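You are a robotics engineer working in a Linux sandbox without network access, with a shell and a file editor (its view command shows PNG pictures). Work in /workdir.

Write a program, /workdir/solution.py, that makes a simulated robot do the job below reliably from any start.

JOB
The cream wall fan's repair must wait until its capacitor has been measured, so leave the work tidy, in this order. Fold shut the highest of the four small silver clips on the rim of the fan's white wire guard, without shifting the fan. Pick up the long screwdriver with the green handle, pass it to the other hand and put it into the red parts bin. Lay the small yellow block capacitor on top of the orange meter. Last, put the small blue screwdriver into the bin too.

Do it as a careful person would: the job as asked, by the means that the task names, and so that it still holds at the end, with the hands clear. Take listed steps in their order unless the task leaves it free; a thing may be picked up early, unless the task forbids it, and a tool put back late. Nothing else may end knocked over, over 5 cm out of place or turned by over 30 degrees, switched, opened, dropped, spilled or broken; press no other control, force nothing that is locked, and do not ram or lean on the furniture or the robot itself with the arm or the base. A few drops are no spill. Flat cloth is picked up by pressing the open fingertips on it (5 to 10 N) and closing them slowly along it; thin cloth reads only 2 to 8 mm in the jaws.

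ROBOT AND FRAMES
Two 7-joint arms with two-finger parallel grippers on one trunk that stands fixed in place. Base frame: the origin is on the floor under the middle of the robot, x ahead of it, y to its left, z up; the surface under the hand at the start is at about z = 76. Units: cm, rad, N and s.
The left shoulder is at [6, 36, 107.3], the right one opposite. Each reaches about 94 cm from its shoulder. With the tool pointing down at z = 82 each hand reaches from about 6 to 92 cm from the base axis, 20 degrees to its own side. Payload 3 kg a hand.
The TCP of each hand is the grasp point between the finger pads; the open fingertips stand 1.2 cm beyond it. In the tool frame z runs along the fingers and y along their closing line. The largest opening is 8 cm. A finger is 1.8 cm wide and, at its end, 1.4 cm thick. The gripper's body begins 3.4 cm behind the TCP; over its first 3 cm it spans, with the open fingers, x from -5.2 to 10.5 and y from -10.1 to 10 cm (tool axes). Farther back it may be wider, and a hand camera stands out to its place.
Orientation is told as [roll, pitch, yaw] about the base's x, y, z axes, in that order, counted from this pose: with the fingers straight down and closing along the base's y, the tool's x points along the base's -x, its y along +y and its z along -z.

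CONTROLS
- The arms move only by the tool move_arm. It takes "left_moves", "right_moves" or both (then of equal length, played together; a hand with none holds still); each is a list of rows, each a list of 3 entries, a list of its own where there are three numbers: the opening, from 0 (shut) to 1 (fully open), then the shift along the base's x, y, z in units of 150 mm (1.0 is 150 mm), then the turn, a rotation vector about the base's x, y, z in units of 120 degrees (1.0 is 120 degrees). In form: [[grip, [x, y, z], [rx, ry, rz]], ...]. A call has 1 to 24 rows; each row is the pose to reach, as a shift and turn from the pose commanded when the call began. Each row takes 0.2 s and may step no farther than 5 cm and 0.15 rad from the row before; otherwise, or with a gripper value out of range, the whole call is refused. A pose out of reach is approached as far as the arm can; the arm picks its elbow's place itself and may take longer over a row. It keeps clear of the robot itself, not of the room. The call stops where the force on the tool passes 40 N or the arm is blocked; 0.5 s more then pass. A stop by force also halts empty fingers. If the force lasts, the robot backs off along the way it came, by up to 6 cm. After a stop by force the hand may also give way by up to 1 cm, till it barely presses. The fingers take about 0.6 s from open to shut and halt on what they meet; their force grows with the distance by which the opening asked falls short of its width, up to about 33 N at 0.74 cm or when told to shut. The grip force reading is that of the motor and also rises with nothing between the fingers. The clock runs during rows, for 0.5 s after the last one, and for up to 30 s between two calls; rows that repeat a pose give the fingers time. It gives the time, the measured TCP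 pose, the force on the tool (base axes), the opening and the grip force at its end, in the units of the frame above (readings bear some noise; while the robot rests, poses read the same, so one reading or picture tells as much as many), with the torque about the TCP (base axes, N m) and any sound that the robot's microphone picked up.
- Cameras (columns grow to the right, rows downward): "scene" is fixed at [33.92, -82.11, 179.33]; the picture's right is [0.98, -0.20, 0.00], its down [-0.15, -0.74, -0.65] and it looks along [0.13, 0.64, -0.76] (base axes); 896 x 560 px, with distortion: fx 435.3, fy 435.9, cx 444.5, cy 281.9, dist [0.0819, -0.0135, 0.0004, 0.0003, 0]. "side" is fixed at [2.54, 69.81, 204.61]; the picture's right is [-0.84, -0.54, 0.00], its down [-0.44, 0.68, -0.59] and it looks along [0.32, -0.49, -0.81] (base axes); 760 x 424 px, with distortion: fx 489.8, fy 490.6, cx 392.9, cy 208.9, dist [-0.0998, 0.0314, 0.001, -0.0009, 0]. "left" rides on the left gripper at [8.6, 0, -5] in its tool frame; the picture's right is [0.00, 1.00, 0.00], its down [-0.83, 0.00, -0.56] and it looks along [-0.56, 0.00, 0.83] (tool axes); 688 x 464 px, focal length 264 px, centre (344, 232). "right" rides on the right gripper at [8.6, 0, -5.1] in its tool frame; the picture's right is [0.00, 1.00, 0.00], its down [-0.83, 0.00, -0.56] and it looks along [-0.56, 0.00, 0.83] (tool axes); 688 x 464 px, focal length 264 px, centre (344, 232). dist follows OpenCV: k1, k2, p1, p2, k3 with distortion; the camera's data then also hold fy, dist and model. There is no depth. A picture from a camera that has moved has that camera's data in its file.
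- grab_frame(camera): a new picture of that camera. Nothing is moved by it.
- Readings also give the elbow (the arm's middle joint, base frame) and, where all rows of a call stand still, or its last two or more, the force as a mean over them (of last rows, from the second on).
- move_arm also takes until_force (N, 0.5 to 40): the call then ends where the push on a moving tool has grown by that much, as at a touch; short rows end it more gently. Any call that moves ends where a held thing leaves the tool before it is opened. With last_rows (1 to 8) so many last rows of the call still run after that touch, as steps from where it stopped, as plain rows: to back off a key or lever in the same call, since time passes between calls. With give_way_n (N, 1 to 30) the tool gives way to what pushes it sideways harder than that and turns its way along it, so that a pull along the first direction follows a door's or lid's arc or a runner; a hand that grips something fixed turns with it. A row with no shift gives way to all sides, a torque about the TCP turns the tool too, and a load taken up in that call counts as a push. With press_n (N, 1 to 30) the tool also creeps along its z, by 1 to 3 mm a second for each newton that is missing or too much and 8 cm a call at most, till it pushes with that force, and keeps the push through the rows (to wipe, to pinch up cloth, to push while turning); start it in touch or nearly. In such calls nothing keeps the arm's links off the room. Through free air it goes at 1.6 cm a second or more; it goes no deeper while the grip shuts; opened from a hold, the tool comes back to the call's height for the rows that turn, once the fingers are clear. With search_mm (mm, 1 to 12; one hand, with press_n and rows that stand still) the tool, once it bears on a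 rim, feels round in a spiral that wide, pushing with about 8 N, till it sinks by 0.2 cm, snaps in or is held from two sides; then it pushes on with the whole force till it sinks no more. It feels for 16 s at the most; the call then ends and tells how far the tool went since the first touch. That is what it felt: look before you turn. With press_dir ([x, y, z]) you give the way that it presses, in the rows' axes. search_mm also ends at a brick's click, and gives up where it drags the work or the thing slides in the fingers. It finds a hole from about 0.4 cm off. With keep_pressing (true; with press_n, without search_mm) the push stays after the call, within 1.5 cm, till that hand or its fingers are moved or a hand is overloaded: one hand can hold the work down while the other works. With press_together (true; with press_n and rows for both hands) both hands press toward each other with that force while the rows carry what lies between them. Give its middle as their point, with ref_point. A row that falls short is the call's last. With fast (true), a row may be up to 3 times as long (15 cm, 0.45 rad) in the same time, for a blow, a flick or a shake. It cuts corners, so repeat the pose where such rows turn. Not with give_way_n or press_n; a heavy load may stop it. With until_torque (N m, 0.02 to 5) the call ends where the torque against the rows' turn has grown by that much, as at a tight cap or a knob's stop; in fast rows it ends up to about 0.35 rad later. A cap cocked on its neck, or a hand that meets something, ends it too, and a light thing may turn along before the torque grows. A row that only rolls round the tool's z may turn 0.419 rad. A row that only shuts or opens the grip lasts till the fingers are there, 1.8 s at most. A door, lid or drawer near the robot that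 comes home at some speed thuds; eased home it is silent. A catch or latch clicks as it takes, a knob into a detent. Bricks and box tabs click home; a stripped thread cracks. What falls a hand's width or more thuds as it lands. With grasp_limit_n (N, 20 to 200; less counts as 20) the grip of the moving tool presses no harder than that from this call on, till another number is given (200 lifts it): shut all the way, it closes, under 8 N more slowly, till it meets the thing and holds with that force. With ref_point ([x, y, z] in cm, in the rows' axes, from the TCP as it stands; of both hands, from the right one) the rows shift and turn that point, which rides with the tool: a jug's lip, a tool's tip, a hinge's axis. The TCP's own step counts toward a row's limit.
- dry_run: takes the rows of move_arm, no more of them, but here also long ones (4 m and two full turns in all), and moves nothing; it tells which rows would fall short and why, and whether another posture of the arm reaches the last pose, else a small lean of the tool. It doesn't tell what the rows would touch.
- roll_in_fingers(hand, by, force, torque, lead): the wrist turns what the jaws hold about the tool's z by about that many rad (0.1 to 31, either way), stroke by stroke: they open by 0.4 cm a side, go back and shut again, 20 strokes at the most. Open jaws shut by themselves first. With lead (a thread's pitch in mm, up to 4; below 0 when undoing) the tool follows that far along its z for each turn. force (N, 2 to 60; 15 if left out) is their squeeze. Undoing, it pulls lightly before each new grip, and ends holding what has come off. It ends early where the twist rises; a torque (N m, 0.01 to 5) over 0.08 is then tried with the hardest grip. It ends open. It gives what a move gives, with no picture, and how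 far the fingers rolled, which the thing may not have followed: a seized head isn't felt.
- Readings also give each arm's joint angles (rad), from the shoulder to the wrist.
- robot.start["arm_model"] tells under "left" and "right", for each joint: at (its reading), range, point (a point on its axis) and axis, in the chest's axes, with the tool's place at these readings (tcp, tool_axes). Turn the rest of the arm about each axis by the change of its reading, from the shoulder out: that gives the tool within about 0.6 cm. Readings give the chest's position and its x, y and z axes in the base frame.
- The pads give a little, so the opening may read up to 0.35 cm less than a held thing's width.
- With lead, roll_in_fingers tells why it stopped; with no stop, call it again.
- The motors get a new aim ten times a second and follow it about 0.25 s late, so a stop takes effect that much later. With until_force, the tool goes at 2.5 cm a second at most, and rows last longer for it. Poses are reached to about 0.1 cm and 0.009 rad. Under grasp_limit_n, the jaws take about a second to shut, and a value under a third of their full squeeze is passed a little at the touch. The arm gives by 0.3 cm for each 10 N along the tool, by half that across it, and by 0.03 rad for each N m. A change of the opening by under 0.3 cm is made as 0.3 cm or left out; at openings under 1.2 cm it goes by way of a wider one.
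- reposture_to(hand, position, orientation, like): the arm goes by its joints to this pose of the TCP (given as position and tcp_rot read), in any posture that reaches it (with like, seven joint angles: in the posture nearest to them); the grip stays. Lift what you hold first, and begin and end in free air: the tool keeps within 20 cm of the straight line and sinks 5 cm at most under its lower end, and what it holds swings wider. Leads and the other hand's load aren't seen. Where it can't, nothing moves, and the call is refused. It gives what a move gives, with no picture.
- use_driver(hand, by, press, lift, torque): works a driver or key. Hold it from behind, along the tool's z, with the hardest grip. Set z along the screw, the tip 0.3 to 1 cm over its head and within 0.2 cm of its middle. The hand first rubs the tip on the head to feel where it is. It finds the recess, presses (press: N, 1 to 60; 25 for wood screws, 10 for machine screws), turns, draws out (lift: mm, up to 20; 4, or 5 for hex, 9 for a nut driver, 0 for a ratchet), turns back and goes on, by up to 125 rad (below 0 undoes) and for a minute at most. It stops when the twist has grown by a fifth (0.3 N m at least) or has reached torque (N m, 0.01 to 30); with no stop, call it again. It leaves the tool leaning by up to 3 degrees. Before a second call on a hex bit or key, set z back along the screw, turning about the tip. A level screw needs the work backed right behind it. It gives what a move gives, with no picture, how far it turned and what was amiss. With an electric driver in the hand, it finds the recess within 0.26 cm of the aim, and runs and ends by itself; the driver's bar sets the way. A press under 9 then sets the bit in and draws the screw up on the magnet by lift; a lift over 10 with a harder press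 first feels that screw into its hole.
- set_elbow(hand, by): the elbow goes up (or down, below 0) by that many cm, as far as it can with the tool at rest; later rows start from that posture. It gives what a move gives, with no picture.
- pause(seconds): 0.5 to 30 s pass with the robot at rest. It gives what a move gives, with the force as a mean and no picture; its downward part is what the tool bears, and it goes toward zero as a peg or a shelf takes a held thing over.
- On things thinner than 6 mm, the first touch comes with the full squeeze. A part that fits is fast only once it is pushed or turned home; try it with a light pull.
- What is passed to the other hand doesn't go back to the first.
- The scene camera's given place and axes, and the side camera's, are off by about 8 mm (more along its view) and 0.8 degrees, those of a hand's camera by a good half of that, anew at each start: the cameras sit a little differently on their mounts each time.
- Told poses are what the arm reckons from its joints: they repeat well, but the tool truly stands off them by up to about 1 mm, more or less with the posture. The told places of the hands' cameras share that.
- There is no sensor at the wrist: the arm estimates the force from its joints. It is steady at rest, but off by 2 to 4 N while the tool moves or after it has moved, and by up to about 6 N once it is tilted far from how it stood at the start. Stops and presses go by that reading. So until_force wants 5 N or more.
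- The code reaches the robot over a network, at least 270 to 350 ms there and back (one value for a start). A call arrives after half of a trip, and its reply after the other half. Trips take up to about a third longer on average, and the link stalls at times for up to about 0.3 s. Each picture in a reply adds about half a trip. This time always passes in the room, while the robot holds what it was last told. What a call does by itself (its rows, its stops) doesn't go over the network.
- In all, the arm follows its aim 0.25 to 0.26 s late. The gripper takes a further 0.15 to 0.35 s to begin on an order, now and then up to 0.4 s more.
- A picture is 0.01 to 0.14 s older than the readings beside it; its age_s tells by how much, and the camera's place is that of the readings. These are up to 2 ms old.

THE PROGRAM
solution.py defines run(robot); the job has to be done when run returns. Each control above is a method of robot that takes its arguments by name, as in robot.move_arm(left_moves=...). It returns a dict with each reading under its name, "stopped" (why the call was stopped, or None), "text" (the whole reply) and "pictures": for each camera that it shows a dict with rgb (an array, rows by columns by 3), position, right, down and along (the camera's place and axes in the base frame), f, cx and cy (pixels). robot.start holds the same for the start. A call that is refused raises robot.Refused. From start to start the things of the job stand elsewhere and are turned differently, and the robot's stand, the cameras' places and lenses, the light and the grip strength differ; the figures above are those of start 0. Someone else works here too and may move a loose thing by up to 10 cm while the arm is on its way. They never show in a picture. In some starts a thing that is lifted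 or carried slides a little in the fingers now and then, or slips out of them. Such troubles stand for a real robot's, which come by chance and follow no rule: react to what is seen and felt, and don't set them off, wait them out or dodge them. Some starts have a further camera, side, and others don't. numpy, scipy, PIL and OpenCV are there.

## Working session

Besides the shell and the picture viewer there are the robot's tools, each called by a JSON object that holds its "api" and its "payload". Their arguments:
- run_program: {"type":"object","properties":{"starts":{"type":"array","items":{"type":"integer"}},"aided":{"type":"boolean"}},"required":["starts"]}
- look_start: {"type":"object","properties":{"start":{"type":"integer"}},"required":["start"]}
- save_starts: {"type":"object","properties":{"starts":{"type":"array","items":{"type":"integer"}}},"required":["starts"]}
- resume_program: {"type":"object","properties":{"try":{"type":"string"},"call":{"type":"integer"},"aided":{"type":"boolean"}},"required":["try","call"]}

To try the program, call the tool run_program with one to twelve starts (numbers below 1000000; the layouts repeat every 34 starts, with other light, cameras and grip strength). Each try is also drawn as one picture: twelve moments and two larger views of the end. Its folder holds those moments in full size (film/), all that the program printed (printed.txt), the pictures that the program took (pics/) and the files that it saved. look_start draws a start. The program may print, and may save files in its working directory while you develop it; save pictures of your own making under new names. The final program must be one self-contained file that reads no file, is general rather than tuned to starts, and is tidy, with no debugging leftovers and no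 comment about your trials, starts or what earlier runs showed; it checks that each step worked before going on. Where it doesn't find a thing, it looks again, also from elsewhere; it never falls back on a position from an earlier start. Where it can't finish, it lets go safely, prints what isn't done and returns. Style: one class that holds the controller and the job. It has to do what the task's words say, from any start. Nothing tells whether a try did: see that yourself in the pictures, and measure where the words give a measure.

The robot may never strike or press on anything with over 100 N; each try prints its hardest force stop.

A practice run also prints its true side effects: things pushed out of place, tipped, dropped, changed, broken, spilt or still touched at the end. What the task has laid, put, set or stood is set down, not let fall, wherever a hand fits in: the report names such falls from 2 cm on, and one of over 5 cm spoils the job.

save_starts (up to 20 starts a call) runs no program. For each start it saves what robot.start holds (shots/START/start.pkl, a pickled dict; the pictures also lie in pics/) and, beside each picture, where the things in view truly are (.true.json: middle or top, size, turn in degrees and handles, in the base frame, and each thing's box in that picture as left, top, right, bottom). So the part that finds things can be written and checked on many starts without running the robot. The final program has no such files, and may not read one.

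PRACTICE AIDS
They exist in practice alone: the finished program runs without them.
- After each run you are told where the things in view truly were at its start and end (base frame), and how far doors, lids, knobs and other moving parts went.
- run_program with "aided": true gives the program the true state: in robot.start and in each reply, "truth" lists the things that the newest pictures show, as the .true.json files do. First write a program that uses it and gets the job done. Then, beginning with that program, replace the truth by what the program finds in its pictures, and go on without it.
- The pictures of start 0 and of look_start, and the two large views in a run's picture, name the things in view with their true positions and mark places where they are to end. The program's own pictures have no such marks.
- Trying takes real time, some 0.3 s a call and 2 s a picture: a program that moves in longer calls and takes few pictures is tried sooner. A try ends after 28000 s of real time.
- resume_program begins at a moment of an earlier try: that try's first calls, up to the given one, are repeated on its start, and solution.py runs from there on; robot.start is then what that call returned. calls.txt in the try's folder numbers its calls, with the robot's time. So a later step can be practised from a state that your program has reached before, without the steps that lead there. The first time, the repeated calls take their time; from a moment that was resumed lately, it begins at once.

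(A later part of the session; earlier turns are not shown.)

```bash
cd /workdir; wc -l src/*.py; ./sm.sh 027; cat mk.sh mi.sh sm.sh lg.sh
```

```text
   98 src/cam.py
   77 src/dev.py
   18 src/exp.py
  241 src/geom.py
  106 src/head.py
   31 src/inj.py
  137 src/motion.py
  372 src/steps.py
  178 src/vis.py
    7 src/vis0.py
 1265 total
== 027_start0  [0.58, -0.82, 0.0, -1.39]  [(0.72, 92, 15, 29), (0.36, 76, -12, 219), (0.25, 72  1.36 [-0.11  0.01  0.07]  sweeps:4
PLAN green green left None
PRINT Trying to pass the green screwdriver over and put it in the bin: the green left the right hand.
PRINT Trying to pass the green screwdriver over and put it in the bin: the green left the left hand.
PRINT Trying to lay the capacitor on the meter: the capacitor left the right hand.
PLAN blue blue left None
PRINT Trying to put the blue screwdriver in the bin: the blue left the right hand.
PLAN blue blue left None
== 027_start27  [0.09, -0.59, 0.0, -1.35] [(0.8, 92, 25, 29), (0.44, 70, 28, 119), (0.33, 79, -  1.23 [-0.11 -0.02  0.11]  sweeps:4
PLAN green green left None
PRINT Trying to pass the green screwdriver over and put it in the bin: the green left the right hand.
PRINT Trying to pass the green screwdriver over and put it in the bin: the green left the left hand.
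PRINT Trying to lay the capacitor on the meter: the capacitor left the left hand.
PRINT Trying to put the blue screwdriver in the bin: the blue left the right hand.
== 027_start28  [0.54, -0.23, 0.0, -1.89] [(0.79, 102, 36, 28), (0.41, 78, 24, 197), (0.29, 99,  1.25 [-0.02 -0.    0.  ]  sweeps:4
PLAN green green left None
PRINT Trying to pass the green screwdriver over and put it in the bin: the green left the right hand.
PRINT Trying to pass the green screwdriver over and put it in the bin: the green left the left hand.
PLAN green shaft left None
PRINT Trying to pass the green screwdriver over and put it in the bin: the green had to be moved into the open first.
PLAN capacitor capacitor right None
LOC capacitor [53.5, 10.6, 76.0, 115.5] err [0.51, -1.33, 0.0, 4.49] BIG [(0.69, 95, -36, 19), (0.63, 95, -36, -166), (0.62, 53, 11, 115)]
PRINT Trying to lay the capacitor on the meter: the capacitor is not where it was seen.
PLAN capacitor capacitor right None
LOC capacitor [53.5, 10.6, 76.0, 115.4] err [0.51, -1.28, 0.0, 4.35] BIG [(0.74, 95, -36, -167), (0.73, 95, -36, 196), (0.73, 95, -36, 191)]
STILL capacitor score 0.66 apart 49.48 err [0.51, -1.28, 0.0, 5.35] BIG
PRINT Trying to lay the capacitor on the meter: the capacitor is not between the fingers.
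LOC capacitor [53.1, 11.7, 76.0, 115.0] err [0.1, -0.16, 0.0, 5.05] BIG [(0.87, 53, 12, 115)]
PLAN capacitor capacitor right None
LOC capacitor [53.5, 10.7, 76.0, 113.2] err [0.51, -1.2, 0.0, 3.25] BIG [(0.68, 53, 11, 113), (0.68, 54, 11, 114), (0.58, 93, -36, 202)]
STILL capacitor score 0.67 apart 49.01 err [0.51, -1.2, 0.0, 3.25] BIG
PRINT Trying to lay the capacitor on the meter: the capacitor is not between the fingers.
PLAN capacitor capacitor right None
LOC capacitor [53.5, 10.8, 76.0, 114.2] err [0.48, -1.16, 0.0, 4.18] BIG [(0.68, 53, 11, 114), (0.67, 53, 11, 114), (0.56, 92, -36, -160)]
STILL capacitor score 0.00 apart 15.31 err [0.48, -1.16, 0.0, 4.18] BIG
PRINT Trying to lay the capacitor on the meter: the capacitor is not between the fingers.
PLAN capacitor capacitor right None
LOC capacitor [53.5, 10.7, 76.0, 114.7] err [0.52, -1.17, 0.0, 4.68] BIG [(0.68, 54, 11, 115), (0.68, 53, 11, 114), (0.57, 93, -36, -160)]
STILL capacitor score 0.37 apart 51.67 err [0.52, -1.07, 0.0, 4.68] BIG
PRINT Trying to lay the capacitor on the meter: the capacitor is not between the fingers.
PLAN capacitor capacitor right None
LOC capacitor [53.5, 10.7, 76.0, 112.9] err [0.48, -1.08, 0.0, 2.9] BIG [(0.68, 53, 11, 113), (0.68, 53, 11, 116), (0.59, 93, -36, 18)]
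STILL capacitor score 0.69 apart 48.39 err [0.48, -1.08, 0.0, 2.9] BIG
PRINT Trying to lay the capacitor on the meter: the capacitor is not between the fingers.
PLAN capacitor capacitor right None
LOC capacitor [53.5, 10.8, 76.0, 114.9] err [0.51, -1.05, 0.0, 4.91] BIG [(0.67, 53, 11, 115), (0.67, 53, 11, 115), (0.59, 93, -36, 21)]
STILL capacitor score 0.00 apart 15.31 err [0.51, -1.05, 0.0, 4.91] BIG
PRINT Trying to lay the capacitor on the meter: the capacitor is not between the fingers.
PLAN capacitor capacitor right None
LOC capacitor [53.5, 10.7, 76.0, 114.2] err [0.48, -1.09, 0.0, 4.16] BIG [(0.68, 53, 11, 114), (0.68, 53, 11, 115), (0.58, 93, -36, 201)]
STILL capacitor score 0.00 apart 15.31 err [0.48, -1.09, 0.0, 4.16] BIG
PRINT Trying to lay the capacitor on the meter: the capacitor is not between the fingers.
PLAN capacitor capacitor right None
LOC capacitor [53.5, 10.7, 76.0, 114.1] err [0.47, -1.06, 0.0, 4.14] BIG [(0.68, 53, 11, 114), (0.68, 53, 11, 115), (0.57, 92, -36, 19)]
STILL capacitor score 0.61 apart 49.49 err [0.47, -1.06, 0.0, 4.14] BIG
PRINT Trying to lay the capacitor on the meter: the capacitor is not between the fingers.
PLAN capacitor capacitor right None
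LOC capacitor [53.5, 10.7, 76.0, 114.3] err [0.47, -1.09, 0.0, 4.3] BIG [(0.67, 53, 11, 114), (0.67, 53, 11, 114), (0.57, 93, -36, -161)]
STILL capacitor score 0.00 apart 15.31 err [0.47, -1.09, 0.0, 4.3] BIG
PRINT Trying to lay the capacitor on the meter: the capacitor is not between the fingers.
PLAN capacitor capacitor right None
LOC capacitor [53.5, 10.7, 76.0, 115.0] err [0.5, -1.07, 0.0, 4.97] BIG [(0.67, 53, 11, 115), (0.67, 53, 11, 115), (0.56, 93, -36, 194)]
STILL capacitor score 0.75 apart 53.03 err [0.5, -1.07, 0.0, 4.97] BIG
PRINT Trying to lay the capacitor on the meter: the capacitor is not between the fingers.
PLAN capacitor capacitor right None
LOC capacitor [53.5, 10.7, 76.0, 113.9] err [0.51, -1.14, 0.0, 3.86] BIG [(0.67, 53, 11, 114), (0.67, 53, 11, 114), (0.57, 92, -36, -161)]
STILL capacitor score 0.56 apart 49.39 err [0.51, -1.14, 0.0, 3.86] BIG
PRINT Trying to lay the capacitor on the meter: the capacitor is not between the fingers.
PRINT Not done: lay the capacitor on the meter; put the blue screwdriver in the bin.
== 027_start31  [0.7, -0.58, 0.0, -2.17]  [(0.7, 87, 30, 28), (0.32, 64, 31, 128), (0.24, 69, 9  1.04 [-0.06 -0.09  0.15]  sweeps:4
LOC meter None  [(0.31, 58, 13, 191), (0.31, 56, 4, 551), (0.28, 57, -3, 345)]
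PRINT Trying to pass the green screwdriver over and put it in the bin: the green left the right hand.
PRINT Trying to pass the green screwdriver over and put it in the bin: the green left the left hand.
  285 pick.take.travel.swing l [68.4, 32.5, 105.7] F[1, -1, -4] w1.0 q[-0.0, 0.6, -0.1, 1.2, 0.5, 1.9, 0.1] stopped (left hand): the force on the tool
PRINT Trying to pass the green screwdriver over and put it in the bin: the left arm found no way.
LOC meter None  [(0.29, 54, -24, 193), (0.28, 54, -25, 194), (0.27, 54, -32, 355)]
LOC meter None  [(0.42, 73, 25, 327), (0.41, 59, 16, 185), (0.4, 75, 28, 528)]
PRINT Trying to lay the capacitor on the meter: the capacitor left the left hand.
PRINT Trying to put the blue screwdriver in the bin: the blue left the right hand.
LOC blue None  [(0.3, 65, -28, 143), (0.04, 64, -24, -15), (-0.07, 51, -76, 371)]
LOC blue None  [(0.0, 52, -91, 4), (-0.0, 52, -91, 363), (-0.01, 52, -91, 362)]
LOC blue None  [(0.07, 61, -22, 317), (0.03, 50, -63, 363), (0.02, 50, -63, 371)]
LOC blue None  [(0.05, 60, -89, 368), (0.04, 57, -84, 190), (0.04, 59, -73, 193)]
LOC blue None  [(0.19, 59, -57, 81), (0.15, 58, -60, 167), (0.12, 58, -60, 170)]
LOC blue None  [(0.19, 105, -21, 443), (0.19, 105, -21, 83), (0.18, 104, -25, 260)]
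LOC blue None  [(-0.07, 43, -38, 73), (-0.08, 41, -42, 252)]
LOC blue None  [(-0.07, 43, -30, -26), (-0.08, 39, -28, 154)]
LOC blue None  [(0.19, 64, -28, 126), (0.15, 66, -31, 299), (-0.08, 46, -44, 110)]
LOC blue None  [(0.39, 57, -16, 526), (0.38, 61, -17, 347), (0.16, 62, -25, 315)]
LOC blue None  [(-0.08, 42, -35, 49), (-0.08, 40, -38, 229)]
LOC blue None  [(0.51, 57, -18, 193), (0.51, 57, -18, 553), (0.44, 61, -18, 357)]
LOC blue None  [(-0.08, 42, -35, 49), (-0.08, 40, -38, 229)]
LOC blue None  [(-0.08, 42, -35, 49), (-0.08, 40, -38, 229)]
LOC blue None  [(-0.08, 42, -35, 49), (-0.08, 40, -38, 229)]
LOC blue None  [(-0.08, 42, -35, 49), (-0.08, 40, -38, 229)]
PRINT Trying to put the blue screwdriver in the bin: the blue was not found.
LOC blue None  [(0.13, 46, -69, 269), (0.08, 47, -69, 281), (0.04, 47, -65, 448)]
LOC blue None  [(0.0, 52, -91, 362), (-0.01, 52, -90, 380), (-0.02, 48, -91, 181)]
LOC blue None  [(0.08, 67, -30, 310), (0.04, 50, -63, 362), (0.01, 46, -63, 197)]
LOC blue None  [(0.05, 58, -100, 343), (0.05, 57, -85, 186), (0.04, 57, -86, 548)]
LOC blue None  [(0.18, 59, -57, 90), (0.13, 58, -60, 168), (0.13, 58, -60, 171)]
LOC blue None  [(-0.07, 43, -32, 15), (-0.07, 41, -35, 207)]
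LOC blue None  [(-0.07, 42, -37, 77), (-0.08, 40, -40, 244)]
LOC blue None  [(-0.06, 43, -30, -26), (-0.08, 40, -27, 154)]
LOC blue None  [(0.31, 68, -33, 310), (0.3, 69, -33, 322), (0.24, 66, -31, 142)]
LOC blue None  [(0.36, 62, -18, 338), (0.32, 60, -26, 268), (0.3, 57, -16, 526)]
LOC blue None  [(-0.08, 42, -35, 49), (-0.08, 40, -38, 229)]
LOC blue None  [(-0.08, 42, -35, 49), (-0.08, 40, -38, 229)]
LOC blue None  [(-0.08, 42, -35, 49), (-0.08, 40, -38, 229)]
LOC blue None  [(-0.08, 42, -35, 49), (-0.08, 40, -38, 229)]
LOC blue None  [(-0.08, 42, -35, 49), (-0.08, 40, -38, 229)]
LOC blue None  [(-0.08, 42, -35, 49), (-0.08, 40, -38, 229)]
PRINT Trying to put the blue screwdriver in the bin: the blue was not found.
LOC blue None  [(0.09, 71, -32, -25), (0.01, 46, -70, 269), (-0.06, 94, -44, 197)]
LOC blue None  [(0.03, 46, -75, 281), (0.0, 52, -91, 3), (-0.0, 52, -91, 364)]
LOC blue None  [(0.11, 62, -25, 319), (0.1, 61, -23, 299), (0.01, 50, -64, 360)]
LOC blue None  [(0.08, 55, -98, 527), (0.05, 60, -90, 364), (0.03, 55, -98, 180)]
LOC blue None  [(0.11, 58, -61, 169), (0.09, 62, -62, 344), (0.08, 62, -61, -2)]
LOC blue None  [(-0.06, 41, -33, 195), (-0.08, 43, -32, 15)]
LOC blue None  [(-0.07, 43, -38, 73), (-0.08, 40, -40, 244)]
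LOC blue None  [(-0.07, 42, -29, -16), (-0.07, 38, -28, 179)]
LOC blue None  [(-0.05, 48, -40, 72), (-0.07, 49, -50, 279)]
LOC blue None  [(-0.08, 42, -35, 49), (-0.08, 40, -38, 229)]
LOC blue None  [(-0.08, 42, -35, 49), (-0.08, 40, -38, 229)]
LOC blue None  [(-0.08, 42, -35, 49), (-0.08, 40, -38, 229)]
LOC blue None  [(-0.08, 42, -35, 49), (-0.08, 40, -38, 229)]
LOC blue None  [(-0.08, 42, -35, 49), (-0.08, 40, -38, 229)]
LOC blue None  [(-0.08, 42, -35, 49), (-0.08, 40, -38, 229)]
LOC blue None  [(-0.08, 42, -35, 49), (-0.08, 40, -38, 229)]
PRINT Trying to put the blue screwdriver in the bin: the blue was not found.
LOC blue None  [(0.09, 47, -69, 281), (-0.05, 63, -59, 197), (-0.08, 51, -81, 361)]
LOC blue None  [(0.01, 46, -75, 271), (-0.01, 52, -91, 362), (-0.01, 52, -91, 5)]
LOC blue None  [(0.06, 50, -63, 361), (0.05, 46, -58, 282), (0.04, 50, -63, 360)]
LOC blue None  [(0.07, 58, -98, 369), (0.06, 55, -98, 167), (0.05, 56, -88, 546)]
LOC blue None  [(0.13, 58, -60, 170), (0.11, 62, -61, 347), (0.1, 62, -61, -12)]
LOC blue None  [(-0.04, 41, -34, 199), (-0.08, 43, -32, 15)]
LOC blue None  [(0.52, 66, -29, 489), (0.52, 66, -29, 129), (0.39, 68, -32, 311)]
REFUSED reposture_to right it found no way there; nothing moved [78.49327275198665, -14.820689541005647, 104.32332932445118]
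LOC blue None  [(-0.07, 42, -29, -16), (-0.07, 38, -31, 216)]
LOC blue None  [(-0.06, 48, -40, 72), (-0.07, 49, -50, 279)]
LOC blue None  [(0.38, 59, -21, 481), (0.37, 59, -21, 122), (0.26, 61, -24, 304)]
LOC blue None  [(-0.08, 42, -35, 49), (-0.08, 40, -38, 229)]
LOC blue None  [(-0.08, 42, -35, 49), (-0.08, 40, -38, 229)]
LOC blue None  [(-0.08, 42, -35, 49), (-0.08, 40, -38, 229)]
LOC blue None  [(-0.08, 42, -35, 49), (-0.08, 40, -38, 229)]
LOC blue None  [(-0.08, 42, -35, 49), (-0.08, 40, -38, 229)]
LOC blue None  [(-0.08, 42, -35, 49), (-0.08, 40, -38, 229)]
PRINT Trying to put the blue screwdriver in the bin: the blue was not found.
LOC blue None  [(0.03, 46, -70, 271), (-0.01, 46, -70, 269), (-0.06, 49, -66, 396)]
LOC blue None  [(-0.0, 52, -91, 362), (-0.03, 46, -75, 271), (-0.04, 48, -91, 180)]
LOC blue None  [(0.07, 46, -63, 544), (0.06, 45, -55, 202), (0.05, 60, -27, 315)]
LOC blue None  [(0.06, 57, -85, 167), (0.05, 58, -99, 364), (0.05, 63, -71, 15)]
LOC blue None  [(0.1, 62, -61, -6), (0.09, 62, -61, 350), (0.09, 62, -61, 351)]
LOC blue None  [(-0.08, 41, -35, 207), (-0.08, 43, -32, 15)]
LOC blue None  [(0.49, 69, -32, 322), (0.4, 66, -30, 143), (-0.07, 43, -38, 73)]
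LOC blue None  [(-0.07, 44, -29, -43), (-0.07, 40, -27, 154)]
LOC blue None  [(-0.06, 48, -40, 92), (-0.07, 49, -50, 279)]
LOC blue None  [(0.32, 56, -21, 191), (0.31, 60, -20, 10), (-0.08, 42, -35, 49)]
LOC blue None  [(-0.08, 42, -35, 49), (-0.08, 40, -38, 229)]
LOC blue None  [(-0.08, 42, -35, 49), (-0.08, 40, -38, 229)]
LOC blue None  [(-0.08, 42, -35, 49), (-0.08, 40, -38, 229)]
LOC blue None  [(-0.08, 42, -35, 49), (-0.08, 40, -38, 229)]
LOC blue None  [(-0.08, 42, -35, 49), (-0.08, 40, -38, 229)]
LOC blue None  [(-0.08, 42, -35, 49), (-0.08, 40, -38, 229)]
PRINT Trying to put the blue screwdriver in the bin: the blue was not found.
LOC blue None  [(0.07, 46, -69, 270), (0.05, 46, -66, 449), (-0.05, 67, -53, 112)]
LOC blue None  [(-0.01, 52, -91, -1), (-0.03, 48, -91, 542), (-0.03, 52, -91, 366)]
LOC blue None  [(0.07, 62, -25, 314), (0.0, 50, -63, 361), (0.0, 50, -64, 355)]
LOC blue None  [(0.07, 55, -98, 173), (0.07, 55, -98, 538), (0.06, 58, -99, -12)]
LOC blue None  [(0.26, 59, -57, 84), (0.13, 58, -60, 169), (0.09, 58, -60, 178)]
LOC blue None  [(-0.07, 40, -34, 201), (-0.08, 43, -32, 15)]
LOC blue None  [(0.25, 68, -32, 308), (0.25, 67, -30, 149), (-0.07, 42, -37, 77)]
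LOC blue None  [(-0.07, 44, -29, -43), (-0.08, 40, -27, 154)]
LOC blue None  [(-0.07, 49, -50, 279), (-0.07, 47, -44, 106)]
LOC blue None  [(0.39, 61, -25, 299), (0.31, 58, -21, 485), (0.29, 58, -21, 124)]
LOC blue None  [(-0.08, 42, -35, 49), (-0.08, 40, -38, 229)]
LOC blue None  [(-0.08, 42, -35, 49), (-0.08, 40, -38, 229)]
LOC blue None  [(-0.08, 42, -35, 49), (-0.08, 40, -38, 229)]
LOC blue None  [(-0.08, 42, -35, 49), (-0.08, 40, -38, 229)]
LOC blue None  [(-0.08, 42, -35, 49), (-0.08, 40, -38, 229)]
LOC blue None  [(-0.08, 42, -35, 49), (-0.08, 40, -38, 229)]
PRINT Trying to put the blue screwdriver in the bin: the blue was not found.
LOC blue None  [(0.08, 72, -33, -34), (-0.0, 46, -69, 269), (-0.07, 46, -69, 269)]
LOC blue None  [(0.03, 46, -79, 537), (-0.03, 52, -91, -3), (-0.03, 52, -91, 358)]
LOC blue None  [(0.2, 64, -26, 356), (0.05, 50, -62, 20), (0.02, 50, -63, 362)]
LOC blue None  [(0.08, 57, -86, 180), (0.06, 58, -100, 347), (0.04, 60, -89, 366)]
LOC blue None  [(0.2, 59, -56, 82), (0.13, 58, -60, 169), (0.12, 58, -60, 170)]
LOC blue None  [(-0.05, 41, -34, 199), (-0.08, 43, -32, 15)]
LOC blue None  [(-0.07, 42, -37, 77), (-0.08, 40, -40, 244)]
LOC blue None  [(-0.06, 42, -29, -43), (-0.07, 40, -27, 154)]
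LOC blue None  [(0.34, 64, -23, 294), (0.3, 63, -19, 475), (-0.07, 49, -40, 116)]
LOC blue None  [(0.35, 58, -23, 155), (0.34, 63, -25, 337), (0.32, 58, -23, 514)]
LOC blue None  [(-0.08, 42, -35, 49), (-0.08, 40, -38, 229)]
LOC blue None  [(-0.08, 42, -35, 49), (-0.08, 40, -38, 229)]
LOC blue None  [(-0.08, 42, -35, 49), (-0.08, 40, -38, 229)]
LOC blue None  [(-0.08, 42, -35, 49), (-0.08, 40, -38, 229)]
LOC blue None  [(-0.08, 42, -35, 49), (-0.08, 40, -38, 229)]
LOC blue None  [(-0.08, 42, -35, 49), (-0.08, 40, -38, 229)]
PRINT Trying to put the blue screwdriver in the bin: the blue was not found.
LOC blue None  [(0.07, 47, -69, 281), (-0.01, 46, -69, 268), (-0.06, 50, -69, 390)]
LOC blue None  [(-0.04, 52, -91, 366), (-0.04, 52, -91, 362), (-0.05, 49, -72, 33)]
LOC blue None  [(0.12, 46, -63, 277), (0.05, 46, -64, 180), (0.05, 50, -64, -3)]
LOC blue None  [(0.06, 58, -99, 361), (0.06, 56, -88, 544), (0.05, 59, -72, 185)]
LOC blue None  [(0.2, 59, -57, 89), (0.12, 58, -60, 168), (0.1, 62, -61, 355)]
LOC blue None  [(-0.05, 41, -33, 195), (-0.08, 43, -32, 15)]
LOC blue None  [(-0.07, 42, -37, 77), (-0.08, 40, -40, 244)]
LOC blue None  [(-0.07, 42, -29, -16), (-0.08, 39, -28, 154)]
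REFUSED reposture_to right it found no way there; nothing moved [30.0, -78.0, 124.0]
LOC blue None  [(-0.05, 49, -38, 88), (-0.06, 49, -50, 279)]
LOC blue None  [(-0.08, 42, -35, 49), (-0.08, 40, -38, 229)]
LOC blue None  [(-0.08, 42, -35, 49), (-0.08, 40, -38, 229)]
LOC blue None  [(-0.08, 42, -35, 49), (-0.08, 40, -38, 229)]
LOC blue None  [(-0.08, 42, -35, 49), (-0.08, 40, -38, 229)]
LOC blue None  [(-0.08, 42, -35, 49), (-0.08, 40, -38, 229)]
LOC blue None  [(-0.08, 42, -35, 49), (-0.08, 40, -38, 229)]
LOC blue None  [(-0.08, 42, -35, 49), (-0.08, 40, -38, 229)]
PRINT Trying to put the blue screwdriver in the bin: the blue was not found.
LOC blue None  [(0.03, 71, -32, -22), (-0.02, 46, -70, 269), (-0.07, 47, -80, 187)]
LOC blue None  [(0.03, 50, -88, 55), (0.01, 46, -75, 271), (-0.05, 48, -91, 183)]
LOC blue None  [(0.05, 46, -58, 281), (0.05, 46, -63, 540), (0.05, 46, -63, 176)]
LOC blue None  [(0.05, 55, -98, 180), (0.04, 55, -99, 168), (0.04, 60, -89, 367)]
LOC blue None  [(0.24, 59, -57, 82), (0.13, 58, -60, 170), (0.11, 58, -60, 177)]
LOC blue None  [(-0.04, 41, -34, 199), (-0.08, 43, -32, 15)]
LOC blue None  [(-0.07, 42, -37, 77), (-0.08, 40, -40, 244)]
LOC blue None  [(-0.07, 43, -30, -26), (-0.08, 38, -30, 182)]
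LOC blue None  [(-0.05, 48, -40, 72), (-0.07, 49, -50, 279)]
LOC blue None  [(-0.08, 42, -35, 49), (-0.08, 40, -38, 229)]
LOC blue None  [(-0.08, 42, -35, 49), (-0.08, 40, -38, 229)]
LOC blue None  [(-0.08, 42, -35, 49), (-0.08, 40, -38, 229)]
LOC blue None  [(-0.08, 42, -35, 49), (-0.08, 40, -38, 229)]
LOC blue None  [(-0.08, 42, -35, 49), (-0.08, 40, -38, 229)]
LOC blue None  [(-0.08, 42, -35, 49), (-0.08, 40, -38, 229)]
LOC blue None  [(-0.08, 42, -35, 49), (-0.08, 40, -38, 229)]
PRINT Trying to put the blue screwdriver in the bin: the blue was not found.
LOC blue None  [(0.04, 46, -69, 272), (0.02, 46, -65, 449), (-0.07, 71, -55, 9)]
LOC blue None  [(0.04, 48, -91, 181), (0.01, 52, -91, 365), (0.01, 48, -91, 197)]
LOC blue None  [(0.06, 69, -32, 319), (0.02, 50, -63, 360), (0.01, 50, -62, 379)]
LOC blue None  [(0.07, 56, -90, 180), (0.06, 55, -99, 541), (0.05, 59, -99, 355)]
LOC blue None  [(0.11, 58, -60, 172), (0.11, 58, -60, 172), (0.08, 58, -60, 181)]
LOC blue None  [(-0.04, 41, -34, 199), (-0.08, 43, -32, 15)]
LOC blue None  [(0.42, 66, -29, 493), (0.32, 68, -32, 313), (-0.07, 42, -37, 77)]
LOC blue None  [(-0.07, 42, -29, -16), (-0.08, 40, -27, 154)]
LOC blue None  [(0.21, 64, -22, 301), (0.19, 62, -19, 123), (-0.06, 47, -42, 96)]
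LOC blue None  [(-0.08, 42, -35, 49), (-0.08, 40, -38, 229)]
LOC blue None  [(-0.08, 42, -35, 49), (-0.08, 40, -38, 229)]
LOC blue None  [(-0.08, 42, -35, 49), (-0.08, 40, -38, 229)]
LOC blue None  [(-0.08, 42, -35, 49), (-0.08, 40, -38, 229)]
LOC blue None  [(-0.08, 42, -35, 49), (-0.08, 40, -38, 229)]
LOC blue None  [(-0.08, 42, -35, 49), (-0.08, 40, -38, 229)]
LOC blue None  [(-0.08, 42, -35, 49), (-0.08, 40, -38, 229)]
PRINT Trying to put the blue screwdriver in the bin: the blue was not found.
LOC blue None  [(0.09, 46, -65, 450), (0.03, 46, -69, 269), (0.0, 46, -70, 270)]
LOC blue None  [(0.06, 46, -75, 278), (0.03, 48, -91, 183), (-0.0, 52, -90, 18)]
LOC blue None  [(0.08, 64, -26, 333), (0.06, 62, -20, 308), (0.04, 50, -63, 3)]
LOC blue None  [(0.07, 55, -98, 169), (0.06, 56, -88, 545), (0.05, 55, -98, 182)]
LOC blue None  [(0.25, 59, -57, 89), (0.16, 58, -60, 167), (0.15, 58, -60, 167)]
LOC blue None  [(-0.05, 41, -34, 199), (-0.08, 43, -32, 15)]
LOC blue None  [(0.23, 66, -29, 485), (0.21, 68, -32, 307), (-0.07, 43, -38, 73)]
LOC blue None  [(-0.07, 44, -29, -43), (-0.08, 39, -28, 154)]
LOC blue None  [(-0.07, 46, -46, 268), (-0.08, 48, -45, 117)]
LOC blue None  [(0.45, 62, -26, 297), (0.33, 60, -23, 114), (-0.08, 42, -35, 49)]
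LOC blue None  [(-0.08, 42, -35, 49), (-0.08, 40, -38, 229)]
LOC blue None  [(-0.08, 42, -35, 49), (-0.08, 40, -38, 229)]
LOC blue None  [(-0.08, 42, -35, 49), (-0.08, 40, -38, 229)]
LOC blue None  [(-0.08, 42, -35, 49), (-0.08, 40, -38, 229)]
LOC blue None  [(-0.08, 42, -35, 49), (-0.08, 40, -38, 229)]
LOC blue None  [(-0.08, 42, -35, 49), (-0.08, 40, -38, 229)]
PRINT Trying to put the blue screwdriver in the bin: the blue was not found.
PRINT Not done: put the blue screwdriver in the bin.
== 027_start32  [0.53, -0.75, 0.0, -1.58]  [(0.79, 87, 20, 29), (0.36, 72, -6, 226), (0.22, 66,  1.26 [-0.09 -0.04  0.12]  sweeps:4
PLAN green green left None
PRINT Trying to pass the green screwdriver over and put it in the bin: the green left the right hand.
PRINT Trying to pass the green screwdriver over and put it in the bin: the green left the left hand.
PRINT Trying to lay the capacitor on the meter: the capacitor left the left hand.
PRINT Trying to put the blue screwdriver in the bin: the blue left the right hand.
PLAN blue blue right None
PRINT Trying to put the blue screwdriver in the bin: the left arm found no way.
PLAN blue blue right None
PRINT Trying to put the blue screwdriver in the bin: the left arm found no way.
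PLAN blue blue right None
PRINT Trying to put the blue screwdriver in the bin: the left arm found no way.
PLAN blue blue right None
PRINT Trying to put the blue screwdriver in the bin: the left arm found no way.
PLAN blue blue right None
PRINT Trying to put the blue screwdriver in the bin: the left arm found no way.
PLAN blue blue right None
PRINT Trying to put the blue screwdriver in the bin: the left arm found no way.
PLAN blue blue right None
PRINT Trying to put the blue screwdriver in the bin: the left arm found no way.
PLAN blue blue right None
PRINT Trying to put the blue screwdriver in the bin: the left arm found no way.
PLAN blue blue right None
PRINT Trying to put the blue screwdriver in the bin: the left arm found no way.
PLAN blue blue right None
PRINT Trying to put the blue screwdriver in the bin: the left arm found no way.
PLAN blue blue right None
PRINT Trying to put the blue screwdriver in the bin: the left arm found no way.
PRINT Not done: put the blue screwdriver in the bin.
#!/bin/bash
# usage: mk.sh parts...
cd /workdir; rm -f solution.py; for p in "$@"; do cat src/$p.py >> solution.py; done; python3 -m py_compile solution.py && wc -l solution.py
#!/bin/bash
cd /workdir; ./mk.sh head geom motion cam vis steps dev inj; sed -i "s/@MODES@/$1/" solution.py
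#!/bin/bash
# summary of dev logs of one run number
for r in runs/$1_start*; do echo "== $(basename $r) $(grep -m1 '^LOC fan' $r/log.txt | sed 's/.*err//; s/BIG//' | cut -c1-80) $(grep '^RIM' $r/log.txt | sed 's/.*clarity//' | tr '\n' ' ') sweeps:$(grep -c 'shut_clip.glide' $r/log.txt)"
grep -E "^(PRINT T|PRINT N|REFUSED)|BIG|None|blocked|passes|40 N|thud" $r/log.txt | grep -v "^LOC fan" | cut -c1-${2:-150}; done
#!/bin/bash
# short log
grep -E "^(LOC|STILL|RIM|CAL|LOAD|STEP|PRINT|REFUSED)|heard|force|block" runs/$1/log.txt | cut -c1-${2:-190}
```

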